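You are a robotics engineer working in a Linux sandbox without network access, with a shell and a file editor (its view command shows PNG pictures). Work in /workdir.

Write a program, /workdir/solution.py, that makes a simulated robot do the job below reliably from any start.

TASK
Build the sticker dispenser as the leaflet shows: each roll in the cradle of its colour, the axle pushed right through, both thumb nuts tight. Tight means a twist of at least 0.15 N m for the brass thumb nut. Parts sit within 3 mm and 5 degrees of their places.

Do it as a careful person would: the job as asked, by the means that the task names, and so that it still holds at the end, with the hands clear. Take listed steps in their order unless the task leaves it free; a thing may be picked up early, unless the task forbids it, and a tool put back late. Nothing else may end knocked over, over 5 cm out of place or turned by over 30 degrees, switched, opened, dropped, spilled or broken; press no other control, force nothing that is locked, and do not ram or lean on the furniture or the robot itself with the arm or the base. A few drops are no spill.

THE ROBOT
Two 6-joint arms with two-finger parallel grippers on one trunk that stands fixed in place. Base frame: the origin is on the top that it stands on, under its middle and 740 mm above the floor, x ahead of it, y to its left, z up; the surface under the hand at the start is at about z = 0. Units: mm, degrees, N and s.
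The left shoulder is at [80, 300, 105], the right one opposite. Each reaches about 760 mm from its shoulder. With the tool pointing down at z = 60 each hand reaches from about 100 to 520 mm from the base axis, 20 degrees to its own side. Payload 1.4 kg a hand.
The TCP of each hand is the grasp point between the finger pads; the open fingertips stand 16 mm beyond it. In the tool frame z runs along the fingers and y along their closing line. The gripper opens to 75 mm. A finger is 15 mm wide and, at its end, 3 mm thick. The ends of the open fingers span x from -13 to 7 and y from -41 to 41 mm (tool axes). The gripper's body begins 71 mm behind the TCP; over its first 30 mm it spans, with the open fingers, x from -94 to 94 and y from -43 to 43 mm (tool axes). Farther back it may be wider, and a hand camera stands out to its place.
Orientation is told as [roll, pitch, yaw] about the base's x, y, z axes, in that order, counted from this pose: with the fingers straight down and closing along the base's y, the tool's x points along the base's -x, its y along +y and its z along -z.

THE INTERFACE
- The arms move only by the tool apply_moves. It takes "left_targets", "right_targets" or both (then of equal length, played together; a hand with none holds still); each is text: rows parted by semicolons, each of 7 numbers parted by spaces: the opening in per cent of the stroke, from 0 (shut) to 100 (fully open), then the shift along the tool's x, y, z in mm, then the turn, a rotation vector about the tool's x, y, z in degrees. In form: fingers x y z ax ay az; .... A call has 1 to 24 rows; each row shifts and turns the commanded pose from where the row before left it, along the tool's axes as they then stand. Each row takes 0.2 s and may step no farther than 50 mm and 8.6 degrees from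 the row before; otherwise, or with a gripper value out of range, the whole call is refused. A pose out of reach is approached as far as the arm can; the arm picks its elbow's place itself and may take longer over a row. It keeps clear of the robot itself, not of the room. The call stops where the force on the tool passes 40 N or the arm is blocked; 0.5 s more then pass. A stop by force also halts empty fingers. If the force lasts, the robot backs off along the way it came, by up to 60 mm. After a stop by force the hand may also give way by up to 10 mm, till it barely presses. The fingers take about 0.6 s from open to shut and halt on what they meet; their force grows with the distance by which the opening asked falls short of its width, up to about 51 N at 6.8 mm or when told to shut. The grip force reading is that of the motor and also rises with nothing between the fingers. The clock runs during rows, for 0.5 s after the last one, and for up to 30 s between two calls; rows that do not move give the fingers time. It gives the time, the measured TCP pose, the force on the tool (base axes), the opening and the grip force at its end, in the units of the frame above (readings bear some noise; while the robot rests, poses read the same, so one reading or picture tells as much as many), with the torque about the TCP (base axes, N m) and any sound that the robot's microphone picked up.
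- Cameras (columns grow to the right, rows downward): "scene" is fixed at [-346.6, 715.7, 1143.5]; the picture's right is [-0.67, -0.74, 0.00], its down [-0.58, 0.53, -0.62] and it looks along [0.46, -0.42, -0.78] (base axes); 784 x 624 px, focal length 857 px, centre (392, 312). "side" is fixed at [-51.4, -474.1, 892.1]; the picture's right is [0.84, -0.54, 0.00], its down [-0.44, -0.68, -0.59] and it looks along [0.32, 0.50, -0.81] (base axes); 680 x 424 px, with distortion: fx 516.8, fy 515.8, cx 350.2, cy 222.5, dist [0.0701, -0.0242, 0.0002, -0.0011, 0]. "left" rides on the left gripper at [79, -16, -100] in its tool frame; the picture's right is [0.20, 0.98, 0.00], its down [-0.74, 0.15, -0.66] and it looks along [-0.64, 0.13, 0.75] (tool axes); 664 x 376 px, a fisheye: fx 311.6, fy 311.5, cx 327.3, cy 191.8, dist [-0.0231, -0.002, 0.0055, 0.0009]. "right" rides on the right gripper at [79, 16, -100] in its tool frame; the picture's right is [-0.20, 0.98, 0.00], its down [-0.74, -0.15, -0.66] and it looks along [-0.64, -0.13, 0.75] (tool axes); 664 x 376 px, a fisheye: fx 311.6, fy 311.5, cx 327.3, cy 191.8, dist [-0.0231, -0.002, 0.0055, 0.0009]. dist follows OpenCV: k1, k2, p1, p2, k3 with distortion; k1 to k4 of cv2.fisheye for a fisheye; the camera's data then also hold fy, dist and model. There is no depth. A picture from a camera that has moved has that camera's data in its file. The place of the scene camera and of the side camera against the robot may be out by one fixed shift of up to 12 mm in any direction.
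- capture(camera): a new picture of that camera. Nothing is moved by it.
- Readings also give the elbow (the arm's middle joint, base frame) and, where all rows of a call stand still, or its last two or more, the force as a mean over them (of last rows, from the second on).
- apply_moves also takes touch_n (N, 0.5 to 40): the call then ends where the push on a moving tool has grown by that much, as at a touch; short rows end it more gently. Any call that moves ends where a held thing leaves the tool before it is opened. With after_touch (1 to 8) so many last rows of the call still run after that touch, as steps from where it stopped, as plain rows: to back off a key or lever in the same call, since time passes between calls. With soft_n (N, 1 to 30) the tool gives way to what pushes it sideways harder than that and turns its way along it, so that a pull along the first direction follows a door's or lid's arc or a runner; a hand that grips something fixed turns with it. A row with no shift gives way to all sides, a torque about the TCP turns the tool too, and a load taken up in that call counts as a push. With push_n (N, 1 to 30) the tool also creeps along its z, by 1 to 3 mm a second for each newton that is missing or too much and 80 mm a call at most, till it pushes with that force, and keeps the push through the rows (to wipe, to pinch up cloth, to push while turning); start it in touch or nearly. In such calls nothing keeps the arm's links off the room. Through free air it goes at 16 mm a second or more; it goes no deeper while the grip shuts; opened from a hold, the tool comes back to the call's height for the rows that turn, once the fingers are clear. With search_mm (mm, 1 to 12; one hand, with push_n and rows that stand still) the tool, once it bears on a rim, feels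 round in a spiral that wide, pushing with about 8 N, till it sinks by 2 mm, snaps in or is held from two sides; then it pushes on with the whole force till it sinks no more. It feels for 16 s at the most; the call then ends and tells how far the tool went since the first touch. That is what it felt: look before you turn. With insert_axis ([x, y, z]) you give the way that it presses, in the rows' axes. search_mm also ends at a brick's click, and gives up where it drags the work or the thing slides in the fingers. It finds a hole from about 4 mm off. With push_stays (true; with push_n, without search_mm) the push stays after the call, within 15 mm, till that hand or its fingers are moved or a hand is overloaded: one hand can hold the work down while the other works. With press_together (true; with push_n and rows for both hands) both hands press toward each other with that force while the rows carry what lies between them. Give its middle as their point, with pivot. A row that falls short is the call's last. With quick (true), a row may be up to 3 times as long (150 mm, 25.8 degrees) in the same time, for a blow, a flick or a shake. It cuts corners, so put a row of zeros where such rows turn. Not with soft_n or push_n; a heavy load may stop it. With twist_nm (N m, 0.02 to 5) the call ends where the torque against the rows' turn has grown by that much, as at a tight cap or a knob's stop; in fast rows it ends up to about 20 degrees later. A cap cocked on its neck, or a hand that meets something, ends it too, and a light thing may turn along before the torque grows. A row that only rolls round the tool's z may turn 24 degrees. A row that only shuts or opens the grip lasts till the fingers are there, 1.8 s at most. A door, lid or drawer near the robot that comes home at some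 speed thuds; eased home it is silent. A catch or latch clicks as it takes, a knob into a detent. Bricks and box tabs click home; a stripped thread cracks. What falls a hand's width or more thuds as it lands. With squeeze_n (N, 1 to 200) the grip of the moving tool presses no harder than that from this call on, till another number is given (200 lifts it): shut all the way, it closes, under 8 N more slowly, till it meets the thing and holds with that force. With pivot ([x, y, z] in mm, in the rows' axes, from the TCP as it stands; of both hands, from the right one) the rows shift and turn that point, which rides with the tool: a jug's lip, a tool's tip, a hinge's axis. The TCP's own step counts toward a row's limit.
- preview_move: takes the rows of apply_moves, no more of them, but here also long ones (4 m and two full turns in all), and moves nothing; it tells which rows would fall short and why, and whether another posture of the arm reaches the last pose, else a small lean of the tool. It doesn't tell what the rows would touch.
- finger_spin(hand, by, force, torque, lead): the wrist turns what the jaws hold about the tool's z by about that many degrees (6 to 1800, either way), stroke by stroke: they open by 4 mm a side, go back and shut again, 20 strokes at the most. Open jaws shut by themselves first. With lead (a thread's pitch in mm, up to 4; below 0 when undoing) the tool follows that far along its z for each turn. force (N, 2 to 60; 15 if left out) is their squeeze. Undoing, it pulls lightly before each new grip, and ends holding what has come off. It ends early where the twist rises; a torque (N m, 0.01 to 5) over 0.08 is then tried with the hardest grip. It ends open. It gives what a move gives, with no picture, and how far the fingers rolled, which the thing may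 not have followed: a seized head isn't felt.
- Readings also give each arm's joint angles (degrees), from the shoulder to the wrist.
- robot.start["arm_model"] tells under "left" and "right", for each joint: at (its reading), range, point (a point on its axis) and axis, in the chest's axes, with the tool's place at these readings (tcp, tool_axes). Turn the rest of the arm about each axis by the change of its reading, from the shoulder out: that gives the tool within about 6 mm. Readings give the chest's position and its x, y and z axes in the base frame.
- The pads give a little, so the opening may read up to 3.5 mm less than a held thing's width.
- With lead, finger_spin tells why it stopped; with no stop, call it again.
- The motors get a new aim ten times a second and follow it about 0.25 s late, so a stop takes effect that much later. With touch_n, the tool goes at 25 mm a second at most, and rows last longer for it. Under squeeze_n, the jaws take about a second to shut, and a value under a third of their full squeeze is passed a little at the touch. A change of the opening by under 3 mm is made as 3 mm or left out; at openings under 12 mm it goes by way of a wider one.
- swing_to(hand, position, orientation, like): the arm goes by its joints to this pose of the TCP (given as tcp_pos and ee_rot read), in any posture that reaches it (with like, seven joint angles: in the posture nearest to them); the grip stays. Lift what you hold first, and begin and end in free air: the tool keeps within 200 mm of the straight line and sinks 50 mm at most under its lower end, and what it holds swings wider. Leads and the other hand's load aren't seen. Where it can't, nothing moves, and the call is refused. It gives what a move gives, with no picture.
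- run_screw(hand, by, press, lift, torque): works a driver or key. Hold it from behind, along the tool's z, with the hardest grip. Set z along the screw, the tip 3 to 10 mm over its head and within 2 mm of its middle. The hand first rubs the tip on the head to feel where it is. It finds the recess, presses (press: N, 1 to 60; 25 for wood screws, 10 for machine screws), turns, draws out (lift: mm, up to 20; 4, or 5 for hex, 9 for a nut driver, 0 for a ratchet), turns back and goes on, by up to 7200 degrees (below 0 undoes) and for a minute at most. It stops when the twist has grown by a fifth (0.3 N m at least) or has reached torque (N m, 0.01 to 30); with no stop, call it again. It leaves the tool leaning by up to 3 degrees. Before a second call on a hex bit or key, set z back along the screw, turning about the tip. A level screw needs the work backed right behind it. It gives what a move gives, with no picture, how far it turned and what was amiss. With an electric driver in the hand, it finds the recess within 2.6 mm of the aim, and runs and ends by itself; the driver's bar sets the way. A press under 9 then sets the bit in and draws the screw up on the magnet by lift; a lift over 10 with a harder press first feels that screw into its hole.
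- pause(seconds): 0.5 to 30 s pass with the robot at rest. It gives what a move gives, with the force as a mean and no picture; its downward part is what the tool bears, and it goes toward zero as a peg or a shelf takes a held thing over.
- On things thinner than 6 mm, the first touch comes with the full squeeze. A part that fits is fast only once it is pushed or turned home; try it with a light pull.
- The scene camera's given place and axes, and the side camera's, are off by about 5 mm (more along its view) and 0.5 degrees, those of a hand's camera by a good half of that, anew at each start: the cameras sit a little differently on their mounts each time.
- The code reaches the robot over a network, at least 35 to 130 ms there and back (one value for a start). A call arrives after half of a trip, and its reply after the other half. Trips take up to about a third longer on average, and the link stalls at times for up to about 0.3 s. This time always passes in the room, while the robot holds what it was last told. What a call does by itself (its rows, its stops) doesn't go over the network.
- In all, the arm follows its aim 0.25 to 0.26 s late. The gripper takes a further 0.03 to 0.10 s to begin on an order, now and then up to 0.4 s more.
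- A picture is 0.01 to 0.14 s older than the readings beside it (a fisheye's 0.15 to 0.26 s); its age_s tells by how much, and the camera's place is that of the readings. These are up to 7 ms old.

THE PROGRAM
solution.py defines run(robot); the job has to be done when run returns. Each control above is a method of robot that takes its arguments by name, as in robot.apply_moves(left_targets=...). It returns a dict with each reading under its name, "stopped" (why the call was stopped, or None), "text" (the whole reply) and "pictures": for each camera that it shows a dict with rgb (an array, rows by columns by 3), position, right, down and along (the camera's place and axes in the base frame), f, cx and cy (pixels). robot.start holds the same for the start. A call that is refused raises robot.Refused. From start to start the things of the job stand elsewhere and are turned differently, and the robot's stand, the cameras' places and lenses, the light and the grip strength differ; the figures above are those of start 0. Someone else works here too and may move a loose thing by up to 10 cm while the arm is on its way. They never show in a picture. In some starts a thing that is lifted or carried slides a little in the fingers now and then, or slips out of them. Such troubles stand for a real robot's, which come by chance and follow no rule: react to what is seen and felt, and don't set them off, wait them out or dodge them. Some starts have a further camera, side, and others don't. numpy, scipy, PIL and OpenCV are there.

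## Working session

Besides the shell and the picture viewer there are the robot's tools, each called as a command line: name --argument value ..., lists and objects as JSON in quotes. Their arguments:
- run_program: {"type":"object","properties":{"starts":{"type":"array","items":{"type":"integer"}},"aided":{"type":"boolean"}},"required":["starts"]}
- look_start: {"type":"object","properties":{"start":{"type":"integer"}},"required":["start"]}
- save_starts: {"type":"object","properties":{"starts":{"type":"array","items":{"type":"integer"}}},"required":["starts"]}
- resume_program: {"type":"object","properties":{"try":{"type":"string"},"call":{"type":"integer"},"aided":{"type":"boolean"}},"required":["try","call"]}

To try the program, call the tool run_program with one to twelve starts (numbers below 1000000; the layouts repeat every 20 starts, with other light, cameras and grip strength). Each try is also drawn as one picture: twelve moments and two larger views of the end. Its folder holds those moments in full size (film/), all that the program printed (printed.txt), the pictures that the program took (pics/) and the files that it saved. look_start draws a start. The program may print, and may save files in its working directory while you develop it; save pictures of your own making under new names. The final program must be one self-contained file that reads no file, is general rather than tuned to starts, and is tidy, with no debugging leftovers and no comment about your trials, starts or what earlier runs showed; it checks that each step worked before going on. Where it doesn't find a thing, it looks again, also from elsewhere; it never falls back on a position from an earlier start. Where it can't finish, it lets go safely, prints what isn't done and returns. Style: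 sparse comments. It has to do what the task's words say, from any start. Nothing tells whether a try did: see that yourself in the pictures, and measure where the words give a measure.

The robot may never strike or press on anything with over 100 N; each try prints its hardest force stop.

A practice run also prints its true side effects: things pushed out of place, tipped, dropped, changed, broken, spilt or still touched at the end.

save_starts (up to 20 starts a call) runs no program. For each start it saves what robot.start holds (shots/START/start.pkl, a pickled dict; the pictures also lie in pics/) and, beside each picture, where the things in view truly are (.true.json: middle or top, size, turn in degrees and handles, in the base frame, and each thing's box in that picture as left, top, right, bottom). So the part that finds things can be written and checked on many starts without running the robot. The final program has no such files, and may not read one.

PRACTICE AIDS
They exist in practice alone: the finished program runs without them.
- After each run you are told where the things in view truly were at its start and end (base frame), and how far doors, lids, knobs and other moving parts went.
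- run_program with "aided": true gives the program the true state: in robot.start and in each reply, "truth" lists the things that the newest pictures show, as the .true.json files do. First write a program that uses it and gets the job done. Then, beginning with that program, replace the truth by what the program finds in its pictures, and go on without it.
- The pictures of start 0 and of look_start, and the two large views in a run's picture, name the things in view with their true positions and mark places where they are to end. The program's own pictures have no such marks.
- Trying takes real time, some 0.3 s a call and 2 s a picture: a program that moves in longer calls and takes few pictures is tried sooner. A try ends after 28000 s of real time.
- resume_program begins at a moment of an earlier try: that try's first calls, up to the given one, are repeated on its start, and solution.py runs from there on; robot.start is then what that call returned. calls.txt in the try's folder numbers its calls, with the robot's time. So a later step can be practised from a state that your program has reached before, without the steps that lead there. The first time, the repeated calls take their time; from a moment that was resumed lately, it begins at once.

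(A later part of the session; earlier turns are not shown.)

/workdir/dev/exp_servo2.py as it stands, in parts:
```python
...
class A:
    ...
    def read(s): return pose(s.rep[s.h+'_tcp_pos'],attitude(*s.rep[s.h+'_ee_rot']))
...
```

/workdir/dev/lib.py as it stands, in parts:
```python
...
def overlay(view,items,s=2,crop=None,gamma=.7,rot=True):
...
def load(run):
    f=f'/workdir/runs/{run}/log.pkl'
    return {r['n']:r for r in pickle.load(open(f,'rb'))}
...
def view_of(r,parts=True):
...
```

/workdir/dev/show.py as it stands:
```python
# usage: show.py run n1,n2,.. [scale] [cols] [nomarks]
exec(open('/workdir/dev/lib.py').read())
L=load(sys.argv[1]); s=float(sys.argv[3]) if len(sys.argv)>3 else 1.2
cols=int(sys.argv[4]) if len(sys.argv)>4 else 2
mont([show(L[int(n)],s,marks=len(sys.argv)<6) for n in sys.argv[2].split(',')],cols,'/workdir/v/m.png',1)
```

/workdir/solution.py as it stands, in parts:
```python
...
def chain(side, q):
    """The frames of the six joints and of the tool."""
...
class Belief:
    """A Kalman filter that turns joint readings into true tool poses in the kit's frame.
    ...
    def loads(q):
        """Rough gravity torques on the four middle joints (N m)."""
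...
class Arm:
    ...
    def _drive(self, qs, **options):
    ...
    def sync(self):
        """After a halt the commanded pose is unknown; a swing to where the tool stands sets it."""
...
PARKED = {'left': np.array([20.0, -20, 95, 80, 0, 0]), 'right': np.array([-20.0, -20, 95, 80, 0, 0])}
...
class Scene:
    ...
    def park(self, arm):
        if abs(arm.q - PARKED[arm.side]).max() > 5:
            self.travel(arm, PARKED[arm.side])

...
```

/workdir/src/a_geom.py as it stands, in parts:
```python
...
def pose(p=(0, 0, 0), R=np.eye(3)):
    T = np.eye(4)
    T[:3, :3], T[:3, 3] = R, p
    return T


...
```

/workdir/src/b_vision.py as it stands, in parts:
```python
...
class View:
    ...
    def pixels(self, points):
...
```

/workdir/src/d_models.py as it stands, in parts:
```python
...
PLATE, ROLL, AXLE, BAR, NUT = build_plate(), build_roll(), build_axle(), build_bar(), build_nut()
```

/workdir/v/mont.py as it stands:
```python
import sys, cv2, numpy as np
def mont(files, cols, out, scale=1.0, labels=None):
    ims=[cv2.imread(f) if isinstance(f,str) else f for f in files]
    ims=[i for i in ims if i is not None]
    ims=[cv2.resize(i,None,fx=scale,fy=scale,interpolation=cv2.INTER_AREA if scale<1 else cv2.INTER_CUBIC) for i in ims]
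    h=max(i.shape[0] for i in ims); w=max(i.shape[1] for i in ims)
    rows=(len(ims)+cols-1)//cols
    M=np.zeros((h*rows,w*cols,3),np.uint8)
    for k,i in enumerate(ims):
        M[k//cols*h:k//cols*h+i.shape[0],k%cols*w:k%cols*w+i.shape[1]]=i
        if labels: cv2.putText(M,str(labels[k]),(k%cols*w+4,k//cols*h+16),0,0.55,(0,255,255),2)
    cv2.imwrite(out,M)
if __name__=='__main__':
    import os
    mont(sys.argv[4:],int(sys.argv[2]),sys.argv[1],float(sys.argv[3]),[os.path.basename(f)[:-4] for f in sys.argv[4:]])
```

```bash
cd /workdir && awk '/PLAN purple/{f=1} f' runs/010_start4/printed.txt | grep -v "pic \|opening\|travel" | cut -c1-130 | head -230
```

```text
PLAN purple roll right cost 1.0 via [  0.  -82.5  57.5] w 55 z [-0.01  0.17 -0.98] [ 0.    0.17 -0.98] 0.4s
  refit purple roll ok 0.60 n67 [ 143.7 -298.2   39.5] off 407.3 mm 0.7 deg
    line err [ 0.7  1.3  1.3  0.3 -0.3 -0.1] F [-1.7, -0.7, 1.0]
    line err [ 0.2  0.2  2.2  0.  -0.3 -0.1] F [1.8, 0.1, 2.6]
    line err [-1.  -0.1  0.2 -0.2  0.4 -0.2] F [-2.1, -1.2, -1.1]
  held purple roll 0.63/58 v1 at [  -0.5 -164.5   56.9    1.5   -0.     0.2] hold [0.5 0.  2.9]
    line err [ 0.4  0.4  0.8  0.4 -0.2 -0.3] F [-0.6, 0.1, 1.1]
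  held purple roll 0.65/60 v1 at [   0.9 -165.    46.9    0.6   -0.    -0.2] hold [0.5 0.  2.8]
    line err [-0.8 -0.1  4.6  0.2 -0.1 -0.3] F [5.9, 7.3, 4.8]
  held purple roll 0.68/37 v1 at [  -0.6 -166.1    1.3    0.2    0.    -0.3] hold [0.6 0.  2.7]
    line err [-1.3 -0.1 -3.4 -0.3  0.1 -0.1] F [-0.6, -1.4, -3.4]
  refit purple roll ok 0.71 n54 [ -0.7 -83.1  58.9] off 165.6 mm 0.4 deg
PLAN purple roll left cost 1.0 final w 55 z [-0.   -0.17 -0.99] [-0.   -0.17 -0.98] 0.2s
  refit purple roll ok 0.72 n54 [ -0.4 -81.4  59. ] off 163.9 mm 0.5 deg
    line err [ 1.   0.1  2.  -0.3 -0.4  0. ] F [0.6, -0.1, 2.4]
    line err [ 1.6 -0.6  2.2 -0.4 -0.2  0.1] F [0.9, -0.1, 2.4]
    line err [-0.5 -0.2 -2.5 -0.1  0.3  0. ] F [0.0, 0.9, -2.8]
  held purple roll 0.87/80 v1 at [ 1.1 -1.6 61.2 -0.2 -0.  -0.3] hold [ 0.3 -0.1  0.8]
    line err [-0.2 -0.3  0.5 -0.3 -0.3 -0.2] F [2.3, -0.4, 1.4]
  held purple roll 0.87/80 v1 at [-0.3 -0.2 46.9 -0.4 -0.  -0.4] hold [ 0.4 -0.1  0.6]
    line err [ 0.8 -0.2  4.8 -0.2  0.1 -0. ] F [1.7, 0.9, 7.4]
  held purple roll 0.87/47 v1 at [ 0.8  0.4  1.6 -0.2  0.  -0.1] hold [ 0.6 -0.1  0.5]
    line err [ 0.9 -0.   0.7 -0.2 -0.4 -0.1] F [-0.9, -1.5, -3.0]
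  refit purple roll ok 0.76 n56 [ 0.9 82.5 59.4] off 2.1 mm 0.1 deg
PLAN yellow roll left cost 1.1 final w 55 z [ 0.25 -0.16 -0.95] [-0.   -0.17 -0.98] 0.1s
  refit yellow roll ok 0.74 n82 [ -14.9 -214.9   40.2] off 265.4 mm 0.7 deg
    line err [-0.8 -1.2  2.7 -0.5 -0.3 -0.2] F [-0.3, -0.2, 1.8]
    line err [ 1.  -0.2  3.9 -0.7 -0.5  0.4] F [0.0, -1.3, 2.0]
    line err [ 0.4  0.2  0.8 -0.1 -0.2 -0.1] F [-6.4, 10.9, -2.8]
    line err [ 0.2  0.1 -4.2  0.3  0.4 -0.2] F [-4.2, 6.3, -4.4]
  held yellow roll 0.89/82 v1 at [ 0.   1.7 62.9 -0.1 -0.  -0.3] hold [ 0.4  0.  -2.9]
    line err [ 0.4  0.7 -0.4 -0.2 -0.2 -0.1] F [-0.6, 0.5, 1.2]
  held yellow roll 0.81/75 v1 at [ 0.6  1.4 46.  -0.3 -0.  -0.1] hold [ 0.5  0.  -3.1]
    shake [ 0.6  1.3 -0.1 -0.4 -0.2 -0.1] -> [ 0.6  0.4 -1.2 -0.3 -0.1  0.3]
  held yellow roll 0.82/75 v1 at [ 0.2  0.1 44.9 -0.4 -0.   0.1] hold [ 0.6 -0.  -3.2]
    line err [ 0.4 -0.3  4.8 -0.   0.  -0. ] F [1.4, -0.5, 5.5]
  held yellow roll 0.86/39 v1 at [0.6 0.4 1.7 0.1 0.  0.2] hold [ 0.6  0.  -3.2]
    line err [ 0.3 -1.7  0.4 -0.  -0.  -0.4] F [-0.1, -0.4, -2.8]
  refit yellow roll ok 0.76 n51 [-0.3 49.6 59.3] off 1.9 mm 0.5 deg
PLAN green roll right cost 3.0 final w 55 z [ 0.06 -0.49 -0.87] [ 0.    0.5  -0.87] 0.1s
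  refit green roll ok 0.79 n84 [ 105.  -416.2   40.6] off 445.6 mm 8.1 deg
    line err [-1.1  0.7 -1.1  0.2 -0.1 -0. ] F [0.5, 0.7, 2.6]
    line err [-1.2  1.  -0.  -0.   0.1 -0. ] F [0.3, 1.2, 1.4]
    line err [-2.1  0.  -2.5 -0.2  0.8  0.1] F [0.0, -0.4, -2.2]
    REPLY stopped in row 5 (right hand): the held thing left the tool; the commanded pose is now the measured one ["right joints a
the green roll slipped out; trying again
  detect green roll 0.79 [65] [  94.1 -419.9   40.4] y [-0.16  0.99  0.01] z [ 0.01 -0.01  1.  ] 0s
  study green roll True [  94.51 -419.76   40.66]
PLAN green roll right cost 3.0 final w 55 z [ 0.05 -0.34 -0.94] [ 0.24  0.34 -0.91] 0.1s
  refit green roll ok 0.76 n83 [  94.7 -418.5   41.1] off 445.5 mm 8.8 deg
    line err [ 0.1  0.6  0.1 -0.   0.   0.2] F [0.0, 1.5, 2.4]
    line err [-1.  -0.6 -2.1 -0.2  0.5  0. ] F [-2.1, -0.1, -3.4]
  held green roll 0.65/56 v1 at [ 2.   2.5 57.6 -0.1  0.   0.1] hold [-2.5  0.1  9.6]
    line err [-0.6 -0.4 -6.4 -0.8  0.7  0.2] F [4.5, 9.0, 2.2]
    line err [-1.  -0.9 -8.  -1.   0.6  0.1] F [0.1, -0.3, -2.5]
    shake [-1.  -0.9 -8.  -1.   0.6  0.1] -> [-0.  -0.1 -5.7 -0.6  0.4  0.2]
    shake [-0.  -0.1 -5.7 -0.6  0.4  0.2] -> [-0.9 -0.4  1.7 -0.   0.1 -0. ]
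  held green roll 0.57/49 v1 at [-1.7 -0.3 47.6  0.   0.   0.2] hold [-2.5  0.1  9.6]
    line err [ 1.3  2.   4.7  1.  -0.5 -0.1] F [3.3, 7.2, 2.8]
  held green roll 0.61/31 v1 at [ 0.7  2.7  1.6  1.4 -0.   0.1] hold [-2.5  0.2  9.4]
    shake [ 0.7  2.5  4.9  1.4 -0.5  0.1] -> [ 1.4  1.2  4.5  0.6 -0.4 -0.1]
  held green roll 0.66/33 v1 at [ 0.8  1.6  1.6  0.7 -0.   0. ] hold [-2.5  0.2  9.3]
    line err [ 0.7  0.1  0.4  0.1  0.1 -0.1] F [0.4, -1.0, -2.1]
  refit green roll ok 0.69 n52 [-1.  18.4 58.9] off 2.6 mm 0.9 deg
PLAN green roll left cost 0.6 final w 55 z [ 0.01  0.02 -1.  ] [ 0.  0. -1.] 0.1s
  refit green roll ok 0.71 n49 [-0.4 19.9 59. ] off 3.8 mm 0.9 deg
    line err [-1.4 -1.6 -1.9  0.  -0.1 -1.2] F [2.1, -2.5, 2.6]
    line err [-0.6 -2.6 -2.   0.  -0.1 -1.1] F [0.4, -1.0, 2.5]
    line err [-0.7 -2.4 -2.5  0.   0.1 -1.1] F [1.7, -1.8, 1.4]
    line err [-1.1 -1.4 -4.8  0.1  0.2 -0.4] F [-1.6, 2.8, -4.0]
  held green roll 0.89/84 v1 at [ 0.1  0.1 55.6  0.3 -0.  -0.4] hold [ 2.9 -0.1 -2.2]
    line err [-0.5 -0.9 -3.2 -0.2 -0.  -0.6] F [3.0, -2.7, 2.1]
    line err [-1.3 -1.7 -0.8 -0.2 -0.  -0.6] F [-2.0, 1.8, -2.3]
    shake [-1.3 -1.7 -0.8 -0.2 -0.  -0.6] -> [-0.2 -3.1 -3.  -0.2  0.1 -1. ]
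    shake [-0.2 -3.1 -3.  -0.2  0.1 -1. ] -> [-0.9 -1.2 -1.6 -0.1  0.2 -0.6]
    shake [-0.9 -1.2 -1.6 -0.1  0.2 -0.6] -> [-1.2 -0.5 -1.5  0.   0.2 -0.2]
  held green roll 0.84/79 v1 at [-1.5 -0.7 44.9 -0.1  0.  -0.1] hold [ 3.1 -0.1 -2.5]
    line err [-0.1 -0.2  6.3 -0.1 -0.4 -0. ] F [0.6, -1.8, 6.3]
  held green roll 0.88/45 v1 at [-0.5  0.1  2.8  0.  -0.   0.1] hold [ 3.3 -0.1 -2.5]
    shake [-0.4  0.1  6.3  0.1 -0.3  0.1] -> [-0.6  0.6  5.2  0.2 -0.3 -0.2]
  held green roll 0.89/45 v1 at [-0.3  1.3  1.9  0.2 -0.  -0. ] hold [ 3.4 -0.1 -2.7]
    line err [ 1.7 -1.3  0.3 -0.  -0.2 -0. ] F [-0.7, 0.0, -2.3]
  refit green roll ok 0.75 n57 [-0.8 17.2 59.6] off 2.4 mm 0.4 deg
PLAN blue roll left cost 1.2 final w 55 z [ 0.3  -0.05 -0.95] [-0.   -0.17 -0.98] 0.1s
  refit blue roll ok 0.70 n78 [  81.8 -177.9   39.9] off 181.8 mm 25.4 deg
    line err [-3.2 -0.3  5.  -0.6 -0.2  0.1] F [-7.4, 9.5, -3.1]
    line err [-2.7 -0.4  4.9 -0.5 -0.2  0.2] F [-3.9, 5.2, -1.8]
    shake [-2.7 -0.4  4.9 -0.5 -0.2  0.2] -> [-2.4 -1.5  1.6 -0.4  0.1 -0.1]
    line err [-0.5 -1.8  2.2 -0.5 -0.4 -0.1] F [-1.5, 0.2, 1.2]
    line err [-0.6  0.  -1.4 -0.1  0.1 -0. ] F [-7.6, 10.2, -4.0]
  held blue roll 0.83/77 v1 at [ 2.7 -1.5 58.4  0.2 -0.  -0.3] hold [ 2.1 -0.1  1.9]
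    line err [ 1.5 -0.9 -0.9  0.3 -0.2 -0.3] F [3.0, -3.6, 1.1]
  held blue roll 0.87/81 v1 at [ 1.4 -0.4 45.6  0.2 -0.  -0.3] hold [ 2.2 -0.1  1.7]
    line err [ 1.4 -0.   4.4  0.2 -0.   0. ] F [0.7, -2.0, 5.9]
  held blue roll 0.86/40 v1 at [ 1.  -0.4  1.5 -0.1 -0.  -0. ] hold [ 2.3 -0.1  1.5]
    line err [ 2.1 -0.6  0.7 -0.1 -0.1  0.4] F [-0.5, -0.3, -1.1]
  refit blue roll ok 0.74 n49 [  1.4 -17.6  59.1] off 2.4 mm 1.0 deg
PLAN red roll right cost 1.4 final w 55 z [ 0.33  0.08 -0.94] [ 0.    0.34 -0.94] 0.2s
  refit red roll ok 0.66 n70 [  25.6 -394.5   40.3] off 346.3 mm 77.0 deg
    line err [ 0.4  1.1  0.4  0.  -0.3  0.3] F [-0.5, -0.9, 1.9]
    line err [-0.5  1.8 -1.7 -0.   0.1  0.3] F [-1.2, -1.0, -3.8]
  held red roll 0.71/63 v1 at [ 0.9  1.  62.2  0.4 -0.   0.2] hold [-0.   0.1 -0.3]
    line err [-0.5  0.2 -3.3 -0.3  0.3  0.2] F [1.1, 1.6, 0.3]
    line err [-0.2  0.3 -3.5 -0.2  0.3  0.3] F [2.5, 3.3, 0.2]
    shake [-0.2  0.3 -3.5 -0.2  0.3  0.3] -> [-0.4 -0.1 -2.6 -0.3  0.4 -0. ]
    shake [-0.4 -0.1 -2.6 -0.3  0.4 -0. ] -> [ 0.6 -0.1 -1.1 -0.2 -0.1 -0. ]
  held red roll 0.66/59 v1 at [ 0.1 -0.2 44.6  0.1 -0.   0.1] hold [ 0.3  0.  -0.7]
    line err [-0.3 -0.4  3.9  0.  -0.1  0.1] F [3.1, 3.1, 2.2]
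  held red roll 0.68/35 v1 at [-0.2 -0.8  1.1  0.6 -0.   0.1] hold [ 0.3  0.  -1. ]
    line err [ 1.  -0.3 -1.1  0.  -0.2 -0.1] F [-0.3, 0.9, -2.8]
  refit red roll ok 0.68 n48 [ -0.2 -49.7  58.8] off 1.3 mm 0.9 deg
PLAN orange roll right cost 1.4 final w 55 z [-0.01  0.35 -0.94] [ 0.    0.34 -0.94] 0.1s
  refit orange roll ok 0.69 n76 [ -15.1 -301.5   40.6] off 220.1 mm 0.1 deg
    line err [-0.2  1.3  2.   0.5 -0.5  0.1] F [0.4, -0.5, 1.4]
    line err [-0.9  1.1 -0.  -0.   0.   0.1] F [0.4, -0.8, -2.6]
  held orange roll 0.70/62 v1 at [-0.1 -0.6 63.4  0.1 -0.   0.1] hold [0.9 0.  0.3]
    line err [-0.4 -0.3  0.7 -0.1 -0.  -0.1] F [1.4, 0.3, 1.1]
  held orange roll 0.70/63 v1 at [-0.4 -0.5 46.6 -0.1 -0.  -0. ] hold [0.9 0.1 0.3]
    line err [-0.2  1.   4.3  0.3 -0.3 -0.1] F [1.1, 0.1, 1.3]
  held orange roll 0.76/39 v1 at [ 0.   0.5  1.2  0.8 -0.  -0.1] hold [0.8 0.1 0.1]
    line err [ 0.4  1.2  1.2  0.  -0.3 -0.1] F [-0.4, 0.4, -2.5]
  refit orange roll ok 0.67 n50 [ -0.  -80.9  59.1] off 2.2 mm 0.4 deg
PLAN axle left cost 0.8 final w 7.7 z [ 0.   -0.17 -0.98] [ 0.34 -0.17 -0.93] 0.2s
  refit axle ok 0.67 n132 [129.9  -0.2  27.4] off 133.4 mm 0.6 deg
    line err [ 1.2 -1.   0.7 -0.3 -0.5 -0.2] F [0.6, 0.5, 0.9]
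    line err [ 0.6 -0.5  1.3 -0.4 -0.4 -0.1] F [0.9, 1.3, 1.3]
    line err [-0.5  0.7 -5.2  0.3  0.7  0. ] F [-4.3, 2.3, -3.6]
  held axle 0.69/70 v1 at [  -4.  -227.4   11.1    1.5    0.     0.4] hold [20.3 -0.1 -1.1]
  watch True
  held axle 0.67/219 v2 at [  -3.5 -228.1    9.7    1.3    0.     0.3] hold [19.8 -0.   0.6]
    line err [-2.8  0.9 -4.8  0.6  0.4  0.1] F [2.1, -3.3, 0.1]
    line err [-2.4  2.2 -7.2  0.9  0.5  0.1] F [-1.2, 2.4, -3.7]
    shake [-2.4  2.2 -7.2  0.9  0.5  0.1] -> [-2.8  1.7 -5.2  0.5  0.7  0.2]
    shake [-2.8  1.7 -5.2  0.5  0.7  0.2] -> [-2.  -0.2 -2.6  0.2  0.4 -0.1]
    shake [-2.  -0.2 -2.6  0.2  0.4 -0.1] -> [-0.6  0.7 -2.4  0.3  0.3  0.1]
  held axle 0.64/167 v2 at [  -2.2 -229.1   -1.2    0.4    0.     0.1] hold [19.5 -0.1 -0.1]
    shake [-2.  -0.  -1.5  0.4  0.2  0.1] -> [-0.9 -0.1 -1.2  0.   0.1 -0.1]
    shake [-0.9 -0.1 -1.2  0.   0.1 -0.1] -> [-0.7  0.6 -1.4  0.1  0.1  0.1]
    shake [-0.7  0.6 -1.4  0.1  0.1  0.1] -> [ 0.4  1.6 -2.2  0.3  0.1  0. ]
  held axle 0.65/175 v2 at [  -0.1 -228.    -2.2    0.2    0.    -0. ] hold [19.4 -0.1  0.1]
    shake [-0.1  1.2 -2.3  0.3  0.1 -0. ] -> [-0.2  1.2 -0.4  0.3  0.  -0.2]
  held axle 0.64/173 v2 at [   0.1 -227.5    0.1    0.4    0.    -0.1] hold [19.5 -0.1 -0.3]
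    line err [-1.  -0.5 -0.5  0.4  0.1 -0.2] F [2.7, -7.0, -0.7]
    line err [-0.1 -0.3 -0.1  0.3 -0.   0.1] F [3.7, -4.6, -0.1]
    line err [ 0.4  0.6 -0.4  0.2 -0.3  0.1] F [2.3, -5.0, 0.0]
    line err [ 3.4 -0.6  3.6 -0.6 -0.2  0. ] F [0.5, 0.6, -3.3]
  refit axle FAILED 0.00 n28
  detect axle 0.00 [107] 4s
  detect axle 0.25 [107, 108] [-110.9 -230.9   19.7] y [-1.   -0.06 -0.05] z [-0.05 -0.    1.  ] 10s
  detect axle 0.00 [107, 108, 109] 17s
  detect axle 0.00 [108, 109, 110] 17s
  detect axle 0.19 [108, 109, 111] [-110.9 -229.4   19. ] y [-1.   -0.04 -0.06] z [-0.06 -0.    1.  ] 11s
  detect axle 0.48 [110, 111, 112] [  63.1 -136.2   18.7] y [ 0.23  0.97 -0.03] z [0.01 0.03 1.  ] 3s
  study axle False 
  detect axle 0.00 [109, 111, 115] 9s
  detect axle 0.17 [109, 110, 116] [  -6.  -350.1   17.7] y [-0.41 -0.91 -0.02] z [-0.01 -0.01  1.  ] 7s
  detect axle 0.38 [111, 112, 117] [-124.6 -203.    19. ] y [-0.97  0.26 -0.03] z [-0.03  0.01  1.  ] 1s
  study axle False 
  detect axle 0.00 [111, 115, 120] 9s
  detect axle 0.00 [115, 120, 121] 15s
  detect axle 0.00 [115, 120, 122] 13s
  detect axle 0.10 [121, 122, 123] [ 210.  -387.8    6.4] y [-0.53 -0.85 -0.07] z [-0.04 -0.05  1.  ] 13s
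  detect axle 0.08 [116, 117, 124] [ 132.1 -314.1   18.7] y [ 0.8  0.6 -0. ] z [ 0.   -0.01  1.  ] 6s
  detect axle 0.38 [117, 124, 125] [ -90.7 -335.3   18.9] y [-1.   -0.07 -0.01] z [-0.01 -0.    1.  ] 6s
  study axle False 
  detect axle 0.19 [124, 125, 128] [ 136.7 -323.5   18.9] y [0.83 0.56 0.  ] z [-0. -0.  1.] 4s
  detect axle 0.46 [124, 125, 129] [ 108.6 -382.1   17.4] y [ 0.8  -0.59 -0.09] z [ 0.07 -0.05  1.  ] 5s
  study axle False 
  detect axle 0.00 [116, 117, 132] 6s
  detect axle 0.00 [123, 132, 133] 11s
  detect axle 0.00 [117, 132, 134] 9s
  detect axle 0.29 [133, 134, 135] [  97.7 -307.6   19. ] y [ 0.71 -0.7  -0.03] z [ 0.02 -0.02  1.  ] 3s
  detect axle 0.48 [132, 134, 136] [ -28.5 -316.    18.9] y [ 0.02 -1.   -0.02] z [ 0.01 -0.02  1.  ] 7s
  study axle False 
  detect axle 0.00 [134, 135, 139] 0s
  detect axle 0.00 [135, 139, 140] 0s
  detect axle 0.13 [134, 136, 141] [ 309.1 -509.7    5.7] y [ 0.43 -0.9  -0.06] z [ 0.02 -0.06  1.  ] 8s
    REPLY stopped in row 8 (right hand): the arm was blocked; the commanded pose is now the measured one ["right joints allow a tu
  detect axle 0.00 [136, 141, 142] 12s
  detect axle 0.14 [136, 141, 143] [ 313.7 -520.9    6. ] y [ 0.41 -0.91 -0.03] z [ 0.01 -0.03  1.  ] 11s
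  detect axle 0.00 [139, 140, 144] 0s
  detect axle 0.00 [139, 144, 145] 0s
  detect axle 0.00 [140, 144, 146] 0s
Traceback (most recent call last):
  File "solution.py", line 1699, in run
    _run(robot)
    ~~~~^^^^^^^
  File "solution.py", line 1616, in run
    Job(robot).work()
    ~~~~~~~~~~~~~~~^^
  File "solution.py", line 1610, in work
    self.install(part)
    ~~~~~~~~~~~~^^^^^^
  File "solution.py", line 1694, in _inst
    if not any(k in part.name for k in SKIP): _install(self, part)
                                              ~~~~~~~~^^^^^^^^^^^^
  File "solution.py", line 1586, in install
    self.find(part)
    ~~~~~~~~~^^^^^^
  File "solution.py", line 1366, in find
    raise Lost(f'the {part.name} is nowhere to be seen')
<run_path>.Lost: the axle is nowhere to be seen
kit [339.65 124.14   0.  ] lags [array([0.25, 0.56, 0.74, 0.24, 0.57, 0.48]), array([0.15, 0.42, 0.53, 0.35, 0.46, 0.58])]
real 1099s cpu 287s pics 146
                                                                                                                                  
```

```bash
cd /workdir && grep -n "pic 10[0-9]" runs/010_start4/printed.txt | cut -c1-60; python dev/show.py 010_start4 102,105,106,107 1.2 2
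```

```text
431:[576] pic 100 left kit 0.95/321 [-1.27 -0.52  0.46 -0.02
432:[576] pic 101 right kit 0.87/301 [-0.35  0.04 -0.2   0.0
437:[586] pic 102 left kit 0.95/320 [-0.53 -0.3  -0.02 -0.03
438:[586] pic 103 right kit 0.87/304 [-0.34  0.13 -0.36  0.0
441:[590] pic 104 left kit 0.95/324 [ 0.33  0.39  0.06 -0.01
442:[590] pic 105 right kit 0.87/303 [-0.29  0.14 -0.37  0.0
449:[603] pic 106 left kit 0.79/366 [ 0.77  0.39  0.01  0.04
453:[609] pic 107 left kit 0.77/544 [-1.23 -0.54 -0.   -0.03
456:[620] pic 108 left kit 0.85/944 [ 1.02  0.27 -0.02 -0.35
459:[633] pic 109 left kit 0.87/884 [-0.22 -0.76  0.07 -0.02
```

View /workdir/v/m.png

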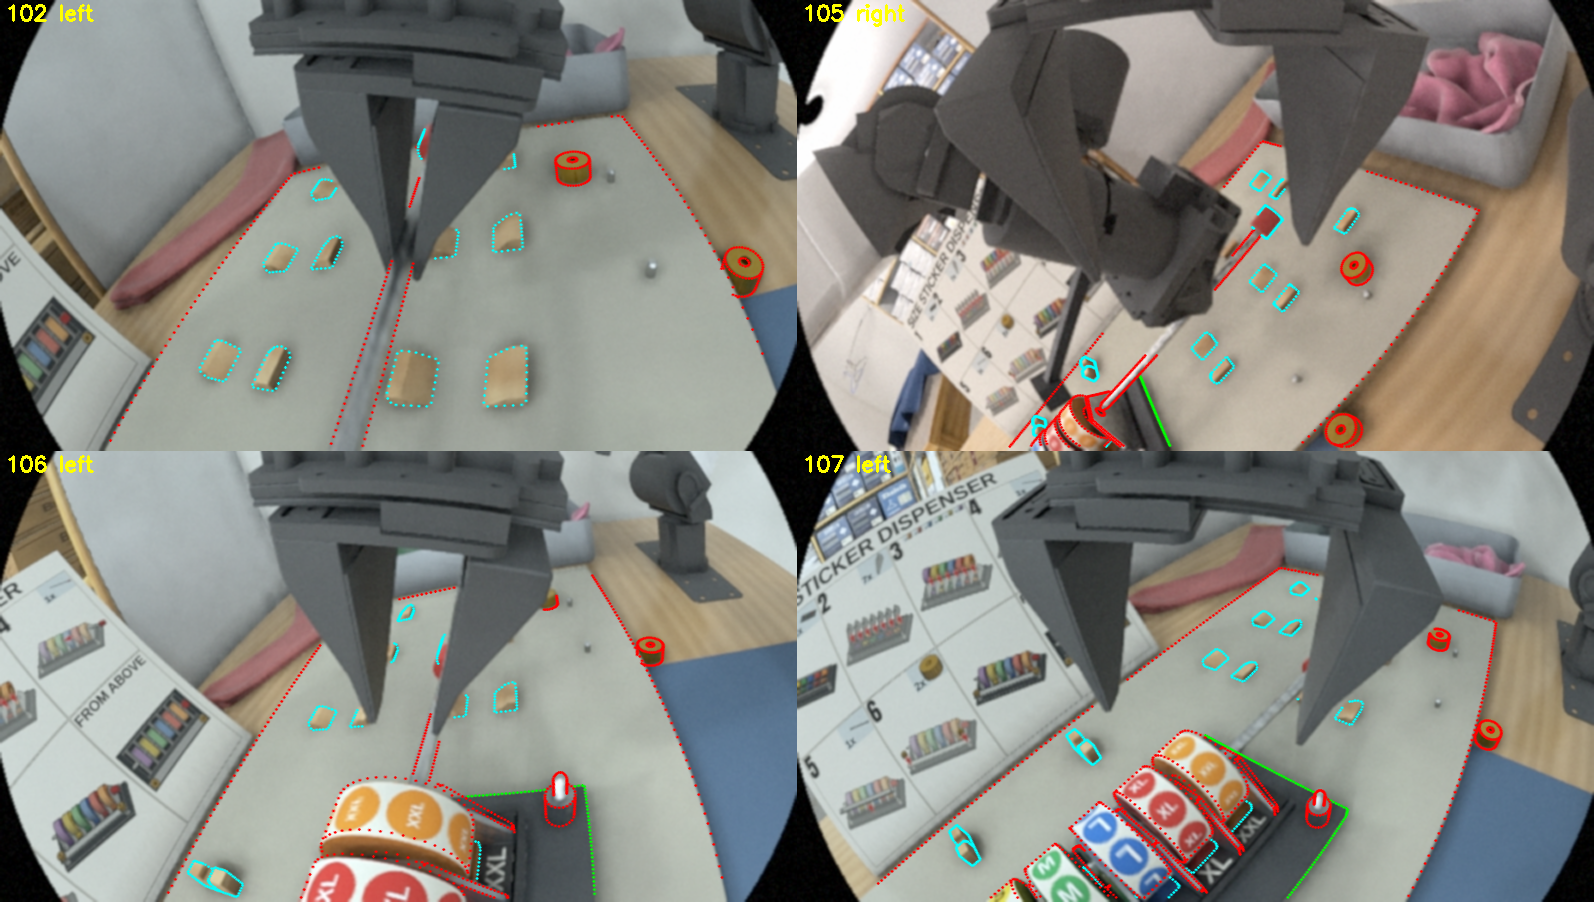

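```bash
cd /workdir && cat > dev/t5.py <<'E'
exec(open('/workdir/dev/lib.py').read())
L=load('010_start4')
ims=[]
for n in (108,109,110,143):
    v=view_of(L[n]); 
    uv=v.pixels(np.array([0,-50,57.]))
    items=[(s,T) for k,(s,T) in v.items.items() if 'plate' in k]+[(AXLE,pose((0,-108,57.5)))]
    im=overlay(v,items,3,(uv[0]-130,uv[1]-75,uv[0]+130,uv[1]+75))
    print(n,uv,im.shape)
    ims.append(im)
mont(ims,2,'/workdir/v/m.png',1)
E
python dev/t5.py; grep -n "blocked" -B3 -A3 runs/010_start4/printed.txt | cut -c1-260
```

```text
108 [220.42  83.62] (450, 780, 3)
109 [247.85 156.25] (450, 780, 3)
110 [297.54 192.95] (450, 780, 3)
143 [-26.06  27.47] (306, 309, 3)
560-  [973] travel right [-11.   9.  90.  84.  16. -75.] err [-2.2 -0.7  0.8 -0.2 -0.3 -0.2]
561-[973] pic 141 right kit 1.00/238 [ 0.38 -0.81  0.07 -0.1  -0.06 -0.08] 
562-  detect axle 0.13 [134, 136, 141] [ 309.1 -509.7    5.7] y [ 0.43 -0.9  -0.06] z [ 0.02 -0.06  1.  ] 8s
563:    REPLY stopped in row 8 (right hand): the arm was blocked; the commanded pose is now the measured one ["right joints allow a turn about the tool's z of: [30.0, -220.0]", 'the right forearm leant on something, up to 14 N', 'stops so far: 1', 'stopped in 
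564-  [989] travel right [-20. -20.  95.  80.   0.   0.] err [-1.2 -0.8  1.8 -0.5 -0.7 -0. ]
565-  [996] travel left [-82.  46.  46.  70.  27.  71.] err [-4.1  0.7  8.4 -1.9  0.2 -0.4]
566-[996] pic 142 left kit 0.73/587 [0.84 0.15 0.07 0.04 0.   0.  ] 
```

View /workdir/v/m.png

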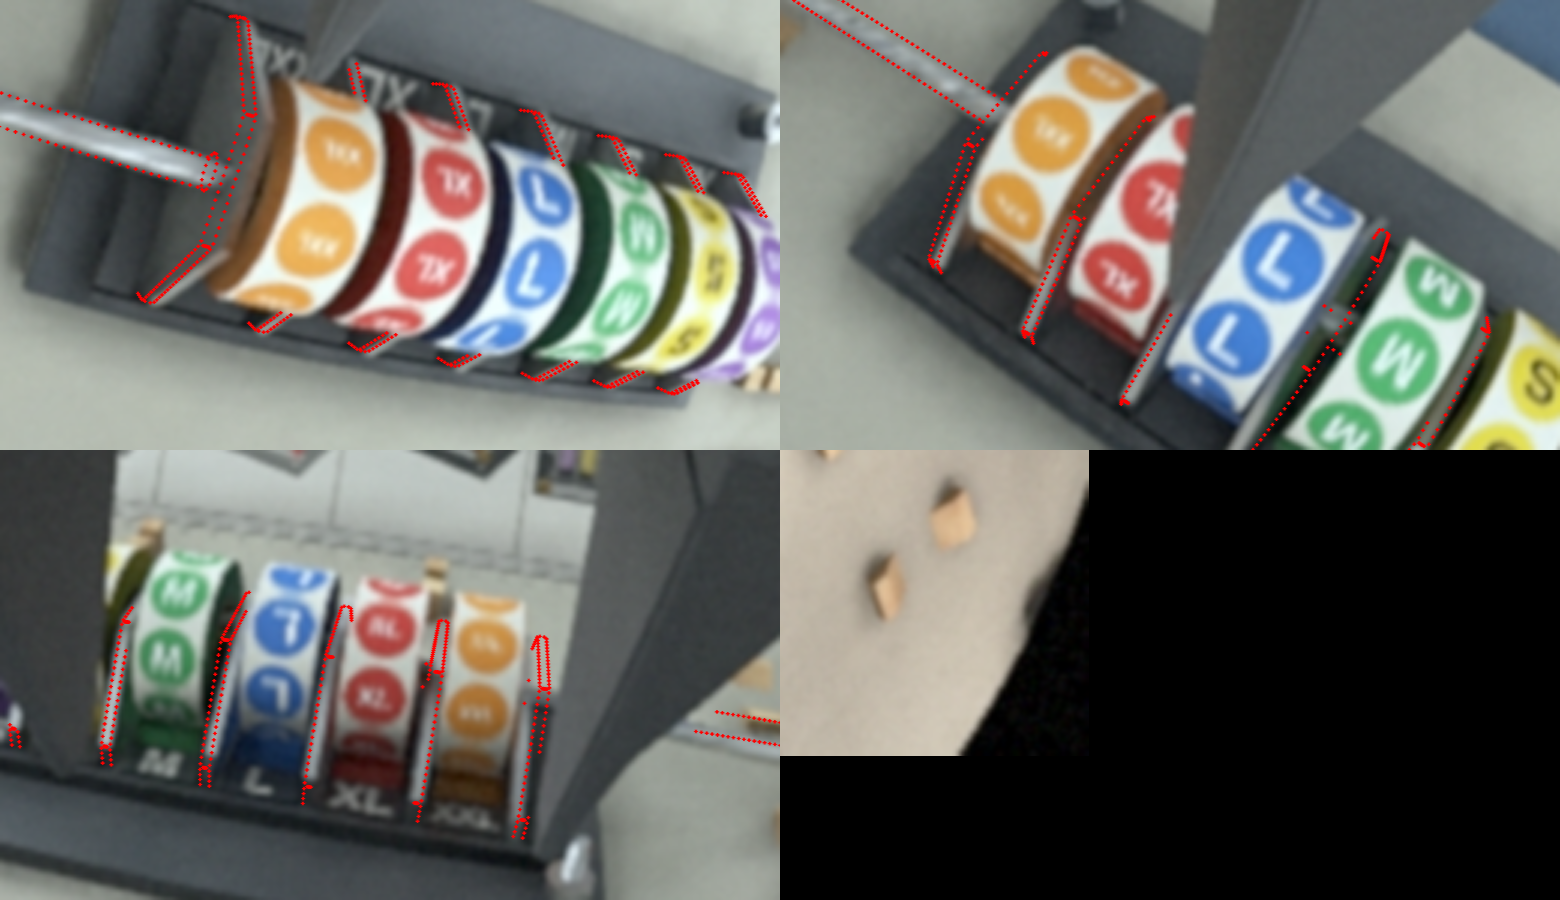

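```bash
cd /workdir && cat > dev/exp_sag.py <<'E'

np.set_printoptions(precision=2, suppress=True, linewidth=200)
def run(robot):
    sc = Scene(robot)
    for arm in sc.arms: sc.park(arm)
    for arm in sc.arms[::-1]:
        s = 1 if arm.side == 'right' else -1
        for q in ([35, 0, 100, 75, 0, 0], [35, 22, 66, 75, 10, 37], [35, 36, 46, 75, 10, 32], [35, 44, 34, 69, 15, 28], [35, 40, 55, 35, 15, 28]):
            q = np.array(q, float) * [s, 1, 1, 1, s, s]
            arm.sync()
            arm._drive(list(np.linspace(arm.q, q, 12)) + [q])
            print(arm.side, 'posture', q, 'z', arm.reading[:3, 3], 'loads', Belief.loads(q))
            for rep in range(2):
                for sg in (1, -1):
                    d = sg * np.array([3, -2.5, 3, -3, 3, 3.])
                    arm._drive([q + d] * 2 + [q + d / 2, q, q])
                    ja = np.array(arm.reply[arm.side + '_joint angles'])
                    print('  from', sg, 'q-cmd', arm.q - q, 'ja', ja, 'dz %.1f' % (arm.reading[2, 3] - chain(arm.side, q)[-1][2, 3]), arm.reply[arm.side + '_contact_force'])
            for size in (2.3, 2.3, 4):
                sizes = np.r_[np.linspace(size, 0.4, 11) * (-1.0) ** np.arange(11), 0]
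                arm._drive([q + k * arm.SHAKE * (arm.lag + 0.05) for k in sizes])
                print('  shake', size, 'q-cmd', arm.q - q, 'dz %.1f' % (arm.reading[2, 3] - chain(arm.side, q)[-1][2, 3]))
        arm._drive(list(np.linspace(arm.q, PARKED[arm.side], 14)))
E
cat src/[a-i]_*.py dev/exp_sag.py > solution.py
```

```text
(no output)
```

run_program --starts '[1,4]'

```text
start 1: the program ran to its end; ended at 197 s after 86 calls; force stops 0; side effects: none; picture: runs/011_start1/film.png
truly, at the start (base frame, mm): divider plate middle [390.0, 490.0, 36.0], turned 0.0 degrees; divider plate middle [390.0, 451.0, 36.0], turned 0.0 degrees; divider plate middle [390.0, 412.0, 36.0], turned 0.0 degrees; divider plate middle [390.0, 373.0, 36.0], turned 0.0 degrees; divider plate middle [390.0, 334.0, 36.0], turned 0.0 degrees; divider plate middle [390.0, 295.0, 36.0], turned 0.0 degrees; divider plate middle [390.0, 256.0, 36.0], turned 0.0 degrees; purple sticker roll middle [482.0, -213.0, 40.0], turned -4.0 degrees; yellow sticker roll middle [315.0, -135.0, 40.0], turned -90.0 degrees; green sticker roll middle [474.0, -317.0, 40.0], turned -177.0 degrees; blue sticker roll middle [366.0, -76.0, 40.0], turned 85.0 degrees; red sticker roll middle [315.0, -305.0, 40.0], turned -90.0 degrees; orange sticker roll middle [322.0, -250.0, 40.0], turned -122.0 degrees; steel axle middle [460.0, 80.0, 28.0], turned -90.0 degrees; peel bar middle [250.0, 375.0, 27.0], turned -90.0 degrees; brass thumb nut middle [230.0, -180.0, 18.0], turned -90.0 degrees
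truly, at the end (base frame, mm): divider plate middle [390.0, 490.0, 36.0], turned 0.0 degrees; divider plate middle [390.0, 451.0, 36.0], turned 0.0 degrees; divider plate middle [390.0, 412.0, 36.0], turned 0.0 degrees; divider plate middle [390.0, 373.0, 36.0], turned 0.0 degrees; divider plate middle [390.0, 334.0, 36.0], turned 0.0 degrees; divider plate middle [390.0, 295.0, 36.0], turned 0.0 degrees; divider plate middle [390.0, 256.0, 36.0], turned 0.0 degrees; purple sticker roll middle [482.0, -213.0, 40.0], turned -4.0 degrees; yellow sticker roll middle [315.0, -135.0, 40.0], turned -90.0 degrees; green sticker roll middle [474.0, -317.0, 40.0], turned -177.0 degrees; blue sticker roll middle [366.0, -76.0, 40.0], turned 85.0 degrees; red sticker roll middle [315.0, -305.0, 40.0], turned -90.0 degrees; orange sticker roll middle [322.0, -250.0, 40.0], turned -122.0 degrees; steel axle middle [460.0, 80.0, 28.0], turned -90.0 degrees; peel bar middle [250.0, 375.0, 27.0], turned -90.0 degrees; brass thumb nut middle [230.0, -180.0, 18.0], turned -90.0 degrees
 shake 2.3 q-cmd [ 0.02  0.02  0.36  0.04 -0.09 -0.05] dz -1.9
  shake 4 q-cmd [ 0.06 -0.24  0.64 -0.12 -0.06  0.03] dz -1.4
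left posture [-35.  36.  46.  75. -10. -32.] z [438.7  28.  176.5] loads [ 4.48 -0.1   0.23 -0.15]
  from 1 q-cmd [ 0.28 -1.1   1.15 -0.77  0.2   0.29] ja [ 34.7  34.9   0.   47.2  74.2  80.2 -31.7] dz 3.5 [-11.4, 7.3, -7.6]
  from -1 q-cmd [-0.33  0.79  0.64 -0.14 -0.18 -0.34] ja [ 35.3  36.9   0.   46.5  75.   79.8 -32.4] dz -9.3 [2.6, -3.2, 0.9]
  from 1 q-cmd [ 0.18 -0.72  0.51 -0.27  0.22  0.42] ja [ 34.8  35.3   0.   46.5  74.8  80.2 -31.6] dz 3.3 [-2.5, 2.4, -1.1]
  from -1 q-cmd [-0.24  0.29  1.42 -0.59 -0.28 -0.28] ja [ 35.2  36.4   0.   47.2  74.5  79.7 -32.3] dz -8.9 [7.2, -4.6, 3.3]
  shake 2.3 q-cmd [ 0.02  0.02  0.05  0.12 -0.13 -0.04] dz -0.5
  shake 2.3 q-cmd [ 0.1  -0.27  0.63 -0.24 -0.04 -0.  ] dz -0.9
  shake 4 q-cmd [ 0.08 -0.02  0.42 -0.08 -0.15 -0.03] dz -1.9
left posture [-35.  44.  34.  69. -15. -28.] z [479.1 -19.  185.6] loads [ 5.45  0.03  0.5  -0.07]
  from 1 q-cmd [ 0.27 -0.58 -0.13 -0.01  0.38  0.34] ja [ 34.8  43.2   0.   34.2  68.8  75.5 -27.6] dz 5.8 [0.8, -1.3, 1.2]
  from -1 q-cmd [-0.13  0.81  0.63 -0.13 -0.56 -0.36] ja [ 35.2  44.8   0.   34.7  68.9  74.5 -28.3] dz -10.3 [7.5, -5.3, 2.7]
  from 1 q-cmd [ 0.21 -0.3  -0.6   0.15  0.42  0.4 ] ja [ 34.8  43.8   0.   33.2  69.2  75.3 -27.7] dz 5.6 [-7.3, 5.8, -4.2]
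  from -1 q-cmd [-0.16  0.37  1.46 -0.49 -0.39 -0.19] ja [ 35.2  44.3   0.   35.7  68.4  74.6 -28.2] dz -10.6 [7.0, -5.4, 3.9]
  shake 2.3 q-cmd [ 0.03  0.    0.71 -0.36  0.13  0.12] dz -3.5
  shake 2.3 q-cmd [ 0.07 -0.23  0.21 -0.09 -0.12  0.  ] dz 1.1
  shake 4 q-cmd [-0.04  0.09  0.42 -0.14 -0.12  0.09] dz -2.9
left posture [-35.  40.  55.  35. -15. -28.] z [537.2 -61.1 153.4] loads [ 5.89  0.88  0.94 -0.05]
  from 1 q-cmd [ 0.27 -0.93  0.41 -0.24  0.25  0.54] ja [ 34.7  39.1   0.   55.4  34.7  75.3 -27.5] dz 7.0 [-6.8, 4.9, -3.2]
  from -1 q-cmd [-0.23  1.13 -0.26  0.47 -0.37 -0.23] ja [ 35.2  41.1   0.   54.8  35.4  74.7 -28.2] dz -10.7 [6.6, -5.0, 1.4]
  from 1 q-cmd [ 0.28 -0.74  0.3  -0.37  0.19  0.64] ja [ 34.7  39.2   0.   55.3  34.7  75.2 -27.4] dz 6.3 [1.1, -0.6, 0.9]
  from -1 q-cmd [-0.11  1.39 -0.78  0.72 -0.6  -0.27] ja [ 35.1  41.4   0.   54.3  35.7  74.5 -28.3] dz -10.2 [7.1, -6.6, 1.9]
  shake 2.3 q-cmd [ 0.01  0.4   0.34 -0.08  0.03  0.04] dz -6.2
  shake 2.3 q-cmd [ 0.02  0.09  0.41 -0.26  0.1   0.12] dz -3.1
  shake 4 q-cmd [ 0.12 -0.08  0.66 -0.3  -0.06 -0.01] dz -3.0

start 4: the program ran to its end; ended at 203 s after 86 calls; force stops 0; side effects: none; picture: runs/011_start4/film.png
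truly, at the start (base frame, mm): divider plate middle [390.0, 540.0, 36.0], turned 0.0 degrees; divider plate middle [390.0, 501.0, 36.0], turned 0.0 degrees; divider plate middle [390.0, 462.0, 36.0], turned 0.0 degrees; divider plate middle [390.0, 423.0, 36.0], turned 0.0 degrees; divider plate middle [390.0, 384.0, 36.0], turned 0.0 degrees; divider plate middle [390.0, 345.0, 36.0], turned 0.0 degrees; divider plate middle [390.0, 306.0, 36.0], turned 0.0 degrees; purple sticker roll middle [474.0, -168.0, 40.0], turned -89.0 degrees; yellow sticker roll middle [315.0, -85.0, 40.0], turned -90.0 degrees; green sticker roll middle [435.0, -288.0, 40.0], turned 98.0 degrees; blue sticker roll middle [412.0, -48.0, 40.0], turned 115.0 degrees; red sticker roll middle [356.0, -264.0, 40.0], turned -167.0 degrees; orange sticker roll middle [315.0, -170.0, 40.0], turned -90.0 degrees; steel axle middle [460.0, 130.0, 28.0], turned -90.0 degrees; peel bar middle [250.0, 425.0, 27.0], turned -90.0 degrees; brass thumb nut middle [176.0, -127.0, 6.0], turned 29.0 degrees
truly, at the end (base frame, mm): divider plate middle [390.0, 540.0, 36.0], turned 0.0 degrees; divider plate middle [390.0, 501.0, 36.0], turned 0.0 degrees; divider plate middle [390.0, 462.0, 36.0], turned 0.0 degrees; divider plate middle [390.0, 423.0, 36.0], turned 0.0 degrees; divider plate middle [390.0, 384.0, 36.0], turned 0.0 degrees; divider plate middle [390.0, 345.0, 36.0], turned 0.0 degrees; divider plate middle [390.0, 306.0, 36.0], turned 0.0 degrees; purple sticker roll middle [474.0, -168.0, 40.0], turned -89.0 degrees; yellow sticker roll middle [315.0, -85.0, 40.0], turned -90.0 degrees; green sticker roll middle [435.0, -288.0, 40.0], turned 98.0 degrees; blue sticker roll middle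 [412.0, -48.0, 40.0], turned 115.0 degrees; red sticker roll middle [356.0, -264.0, 40.0], turned -167.0 degrees; orange sticker roll middle [315.0, -170.0, 40.0], turned -90.0 degrees; steel axle middle [460.0, 130.0, 28.0], turned -90.0 degrees; peel bar middle [250.0, 425.0, 27.0], turned -90.0 degrees; brass thumb nut middle [176.0, -127.0, 6.0], turned 29.0 degrees
3
  shake 2.3 q-cmd [ 0.05  0.04 -0.03  0.11 -0.03  0.07] dz -0.2
  shake 4 q-cmd [ 0.    0.04  0.03  0.07 -0.05  0.02] dz -0.4
left posture [-35.  36.  46.  75. -10. -32.] z [439.4  25.5 178.2] loads [ 4.48 -0.1   0.23 -0.15]
  from 1 q-cmd [ 0.15 -0.53 -0.01 -0.05  0.4   0.46] ja [ 34.9  35.3   0.   46.3  74.8  80.4 -31.5] dz 4.2 [-6.2, 3.9, -4.4]
  from -1 q-cmd [-0.18  1.38 -1.42  0.87 -0.42 -0.36] ja [ 35.2  37.3   0.   44.9  75.7  79.6 -32.3] dz -4.4 [5.6, -2.3, 3.4]
  from 1 q-cmd [ 0.38  0.34 -1.4   0.84 -0.03  0.27] ja [ 34.6  36.2   0.   44.9  75.6  80.  -31.7] dz 3.6 [-10.3, 7.6, -7.4]
  from -1 q-cmd [ 0.01  1.39 -1.24  0.89 -0.78 -0.66] ja [ 35.   37.4   0.   44.7  75.9  79.2 -32.7] dz -5.4 [-1.8, 0.1, -2.1]
  shake 2.3 q-cmd [ 0.11  0.26 -0.61  0.8  -0.15  0.01] dz 0.3
  shake 2.3 q-cmd [ 0.07  0.25 -0.37  0.25 -0.21  0.12] dz -0.3
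  shake 4 q-cmd [ 0.04  0.4  -0.53  0.37 -0.01  0.11] dz -0.8
left posture [-35.  44.  34.  69. -15. -28.] z [477.2 -18.6 187.8] loads [ 5.45  0.03  0.5  -0.07]
  from 1 q-cmd [ 0.31  0.09 -1.55  0.68  0.3   0.57] ja [ 34.7  44.    0.   32.7  69.6  75.3 -27.5] dz 6.7 [0.5, 0.0, 1.5]
  from -1 q-cmd [-0.    1.94 -2.38  1.73 -0.56 -0.62] ja [ 35.   45.9   0.   31.7  70.7  74.4 -28.6] dz -6.5 [2.3, -2.9, 1.1]
  from 1 q-cmd [ 0.33 -0.94  0.06 -0.23  0.06  0.6 ] ja [ 34.7  43.    0.   34.1  68.8  75.1 -27.4] dz 8.4 [-0.6, 1.0, 1.2]
  from -1 q-cmd [-0.02  1.53 -1.65  0.99 -0.63 -0.31] ja [ 35.   45.6   0.   32.1  70.1  74.4 -28.3] dz -5.7 [1.9, -1.0, 1.3]
  shake 2.3 q-cmd [ 0.    0.92 -2.12  1.41 -0.06  0.03] dz 1.4
  shake 2.3 q-cmd [-0.02  0.46 -0.5   0.16 -0.08  0.24] dz -1.5
  shake 4 q-cmd [ 0.12  0.24 -0.12  0.17 -0.17  0.24] dz -1.7
left posture [-35.  40.  55.  35. -15. -28.] z [536.9 -63.2 156.9] loads [ 5.89  0.88  0.94 -0.05]
  from 1 q-cmd [ 0.27 -0.16 -0.8   0.19  0.33  0.61] ja [ 34.7  39.8   0.   54.2  35.3  75.3 -27.4] dz 6.7 [-6.5, 5.2, -3.7]
  from -1 q-cmd [-0.38  1.67 -0.94  0.59 -0.35  0.09] ja [ 35.4  41.6   0.   54.1  35.5  74.6 -27.9] dz -11.7 [7.9, -5.1, 2.6]
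  from 1 q-cmd [ 0.09 -0.81 -0.08  0.12  0.31  0.6 ] ja [ 34.9  39.2   0.   55.   35.   75.2 -27.4] dz 8.3 [-8.2, 5.6, -2.8]
  from -1 q-cmd [-0.33  1.44 -0.83  0.35 -0.17 -0.19] ja [ 35.3  41.4   0.   54.2  35.3  74.8 -28.2] dz -9.5 [4.5, -2.7, -0.1]
  shake 2.3 q-cmd [-0.04  0.18  0.12  0.17 -0.16  0.28] dz -3.1
  shake 2.3 q-cmd [ 0.02  0.05 -0.01  0.31 -0.02  0.21] dz -1.3
  shake 4 q-cmd [ 0.02 -0.49  1.22 -0.45  0.15  0.3 ] dz -2.6
```

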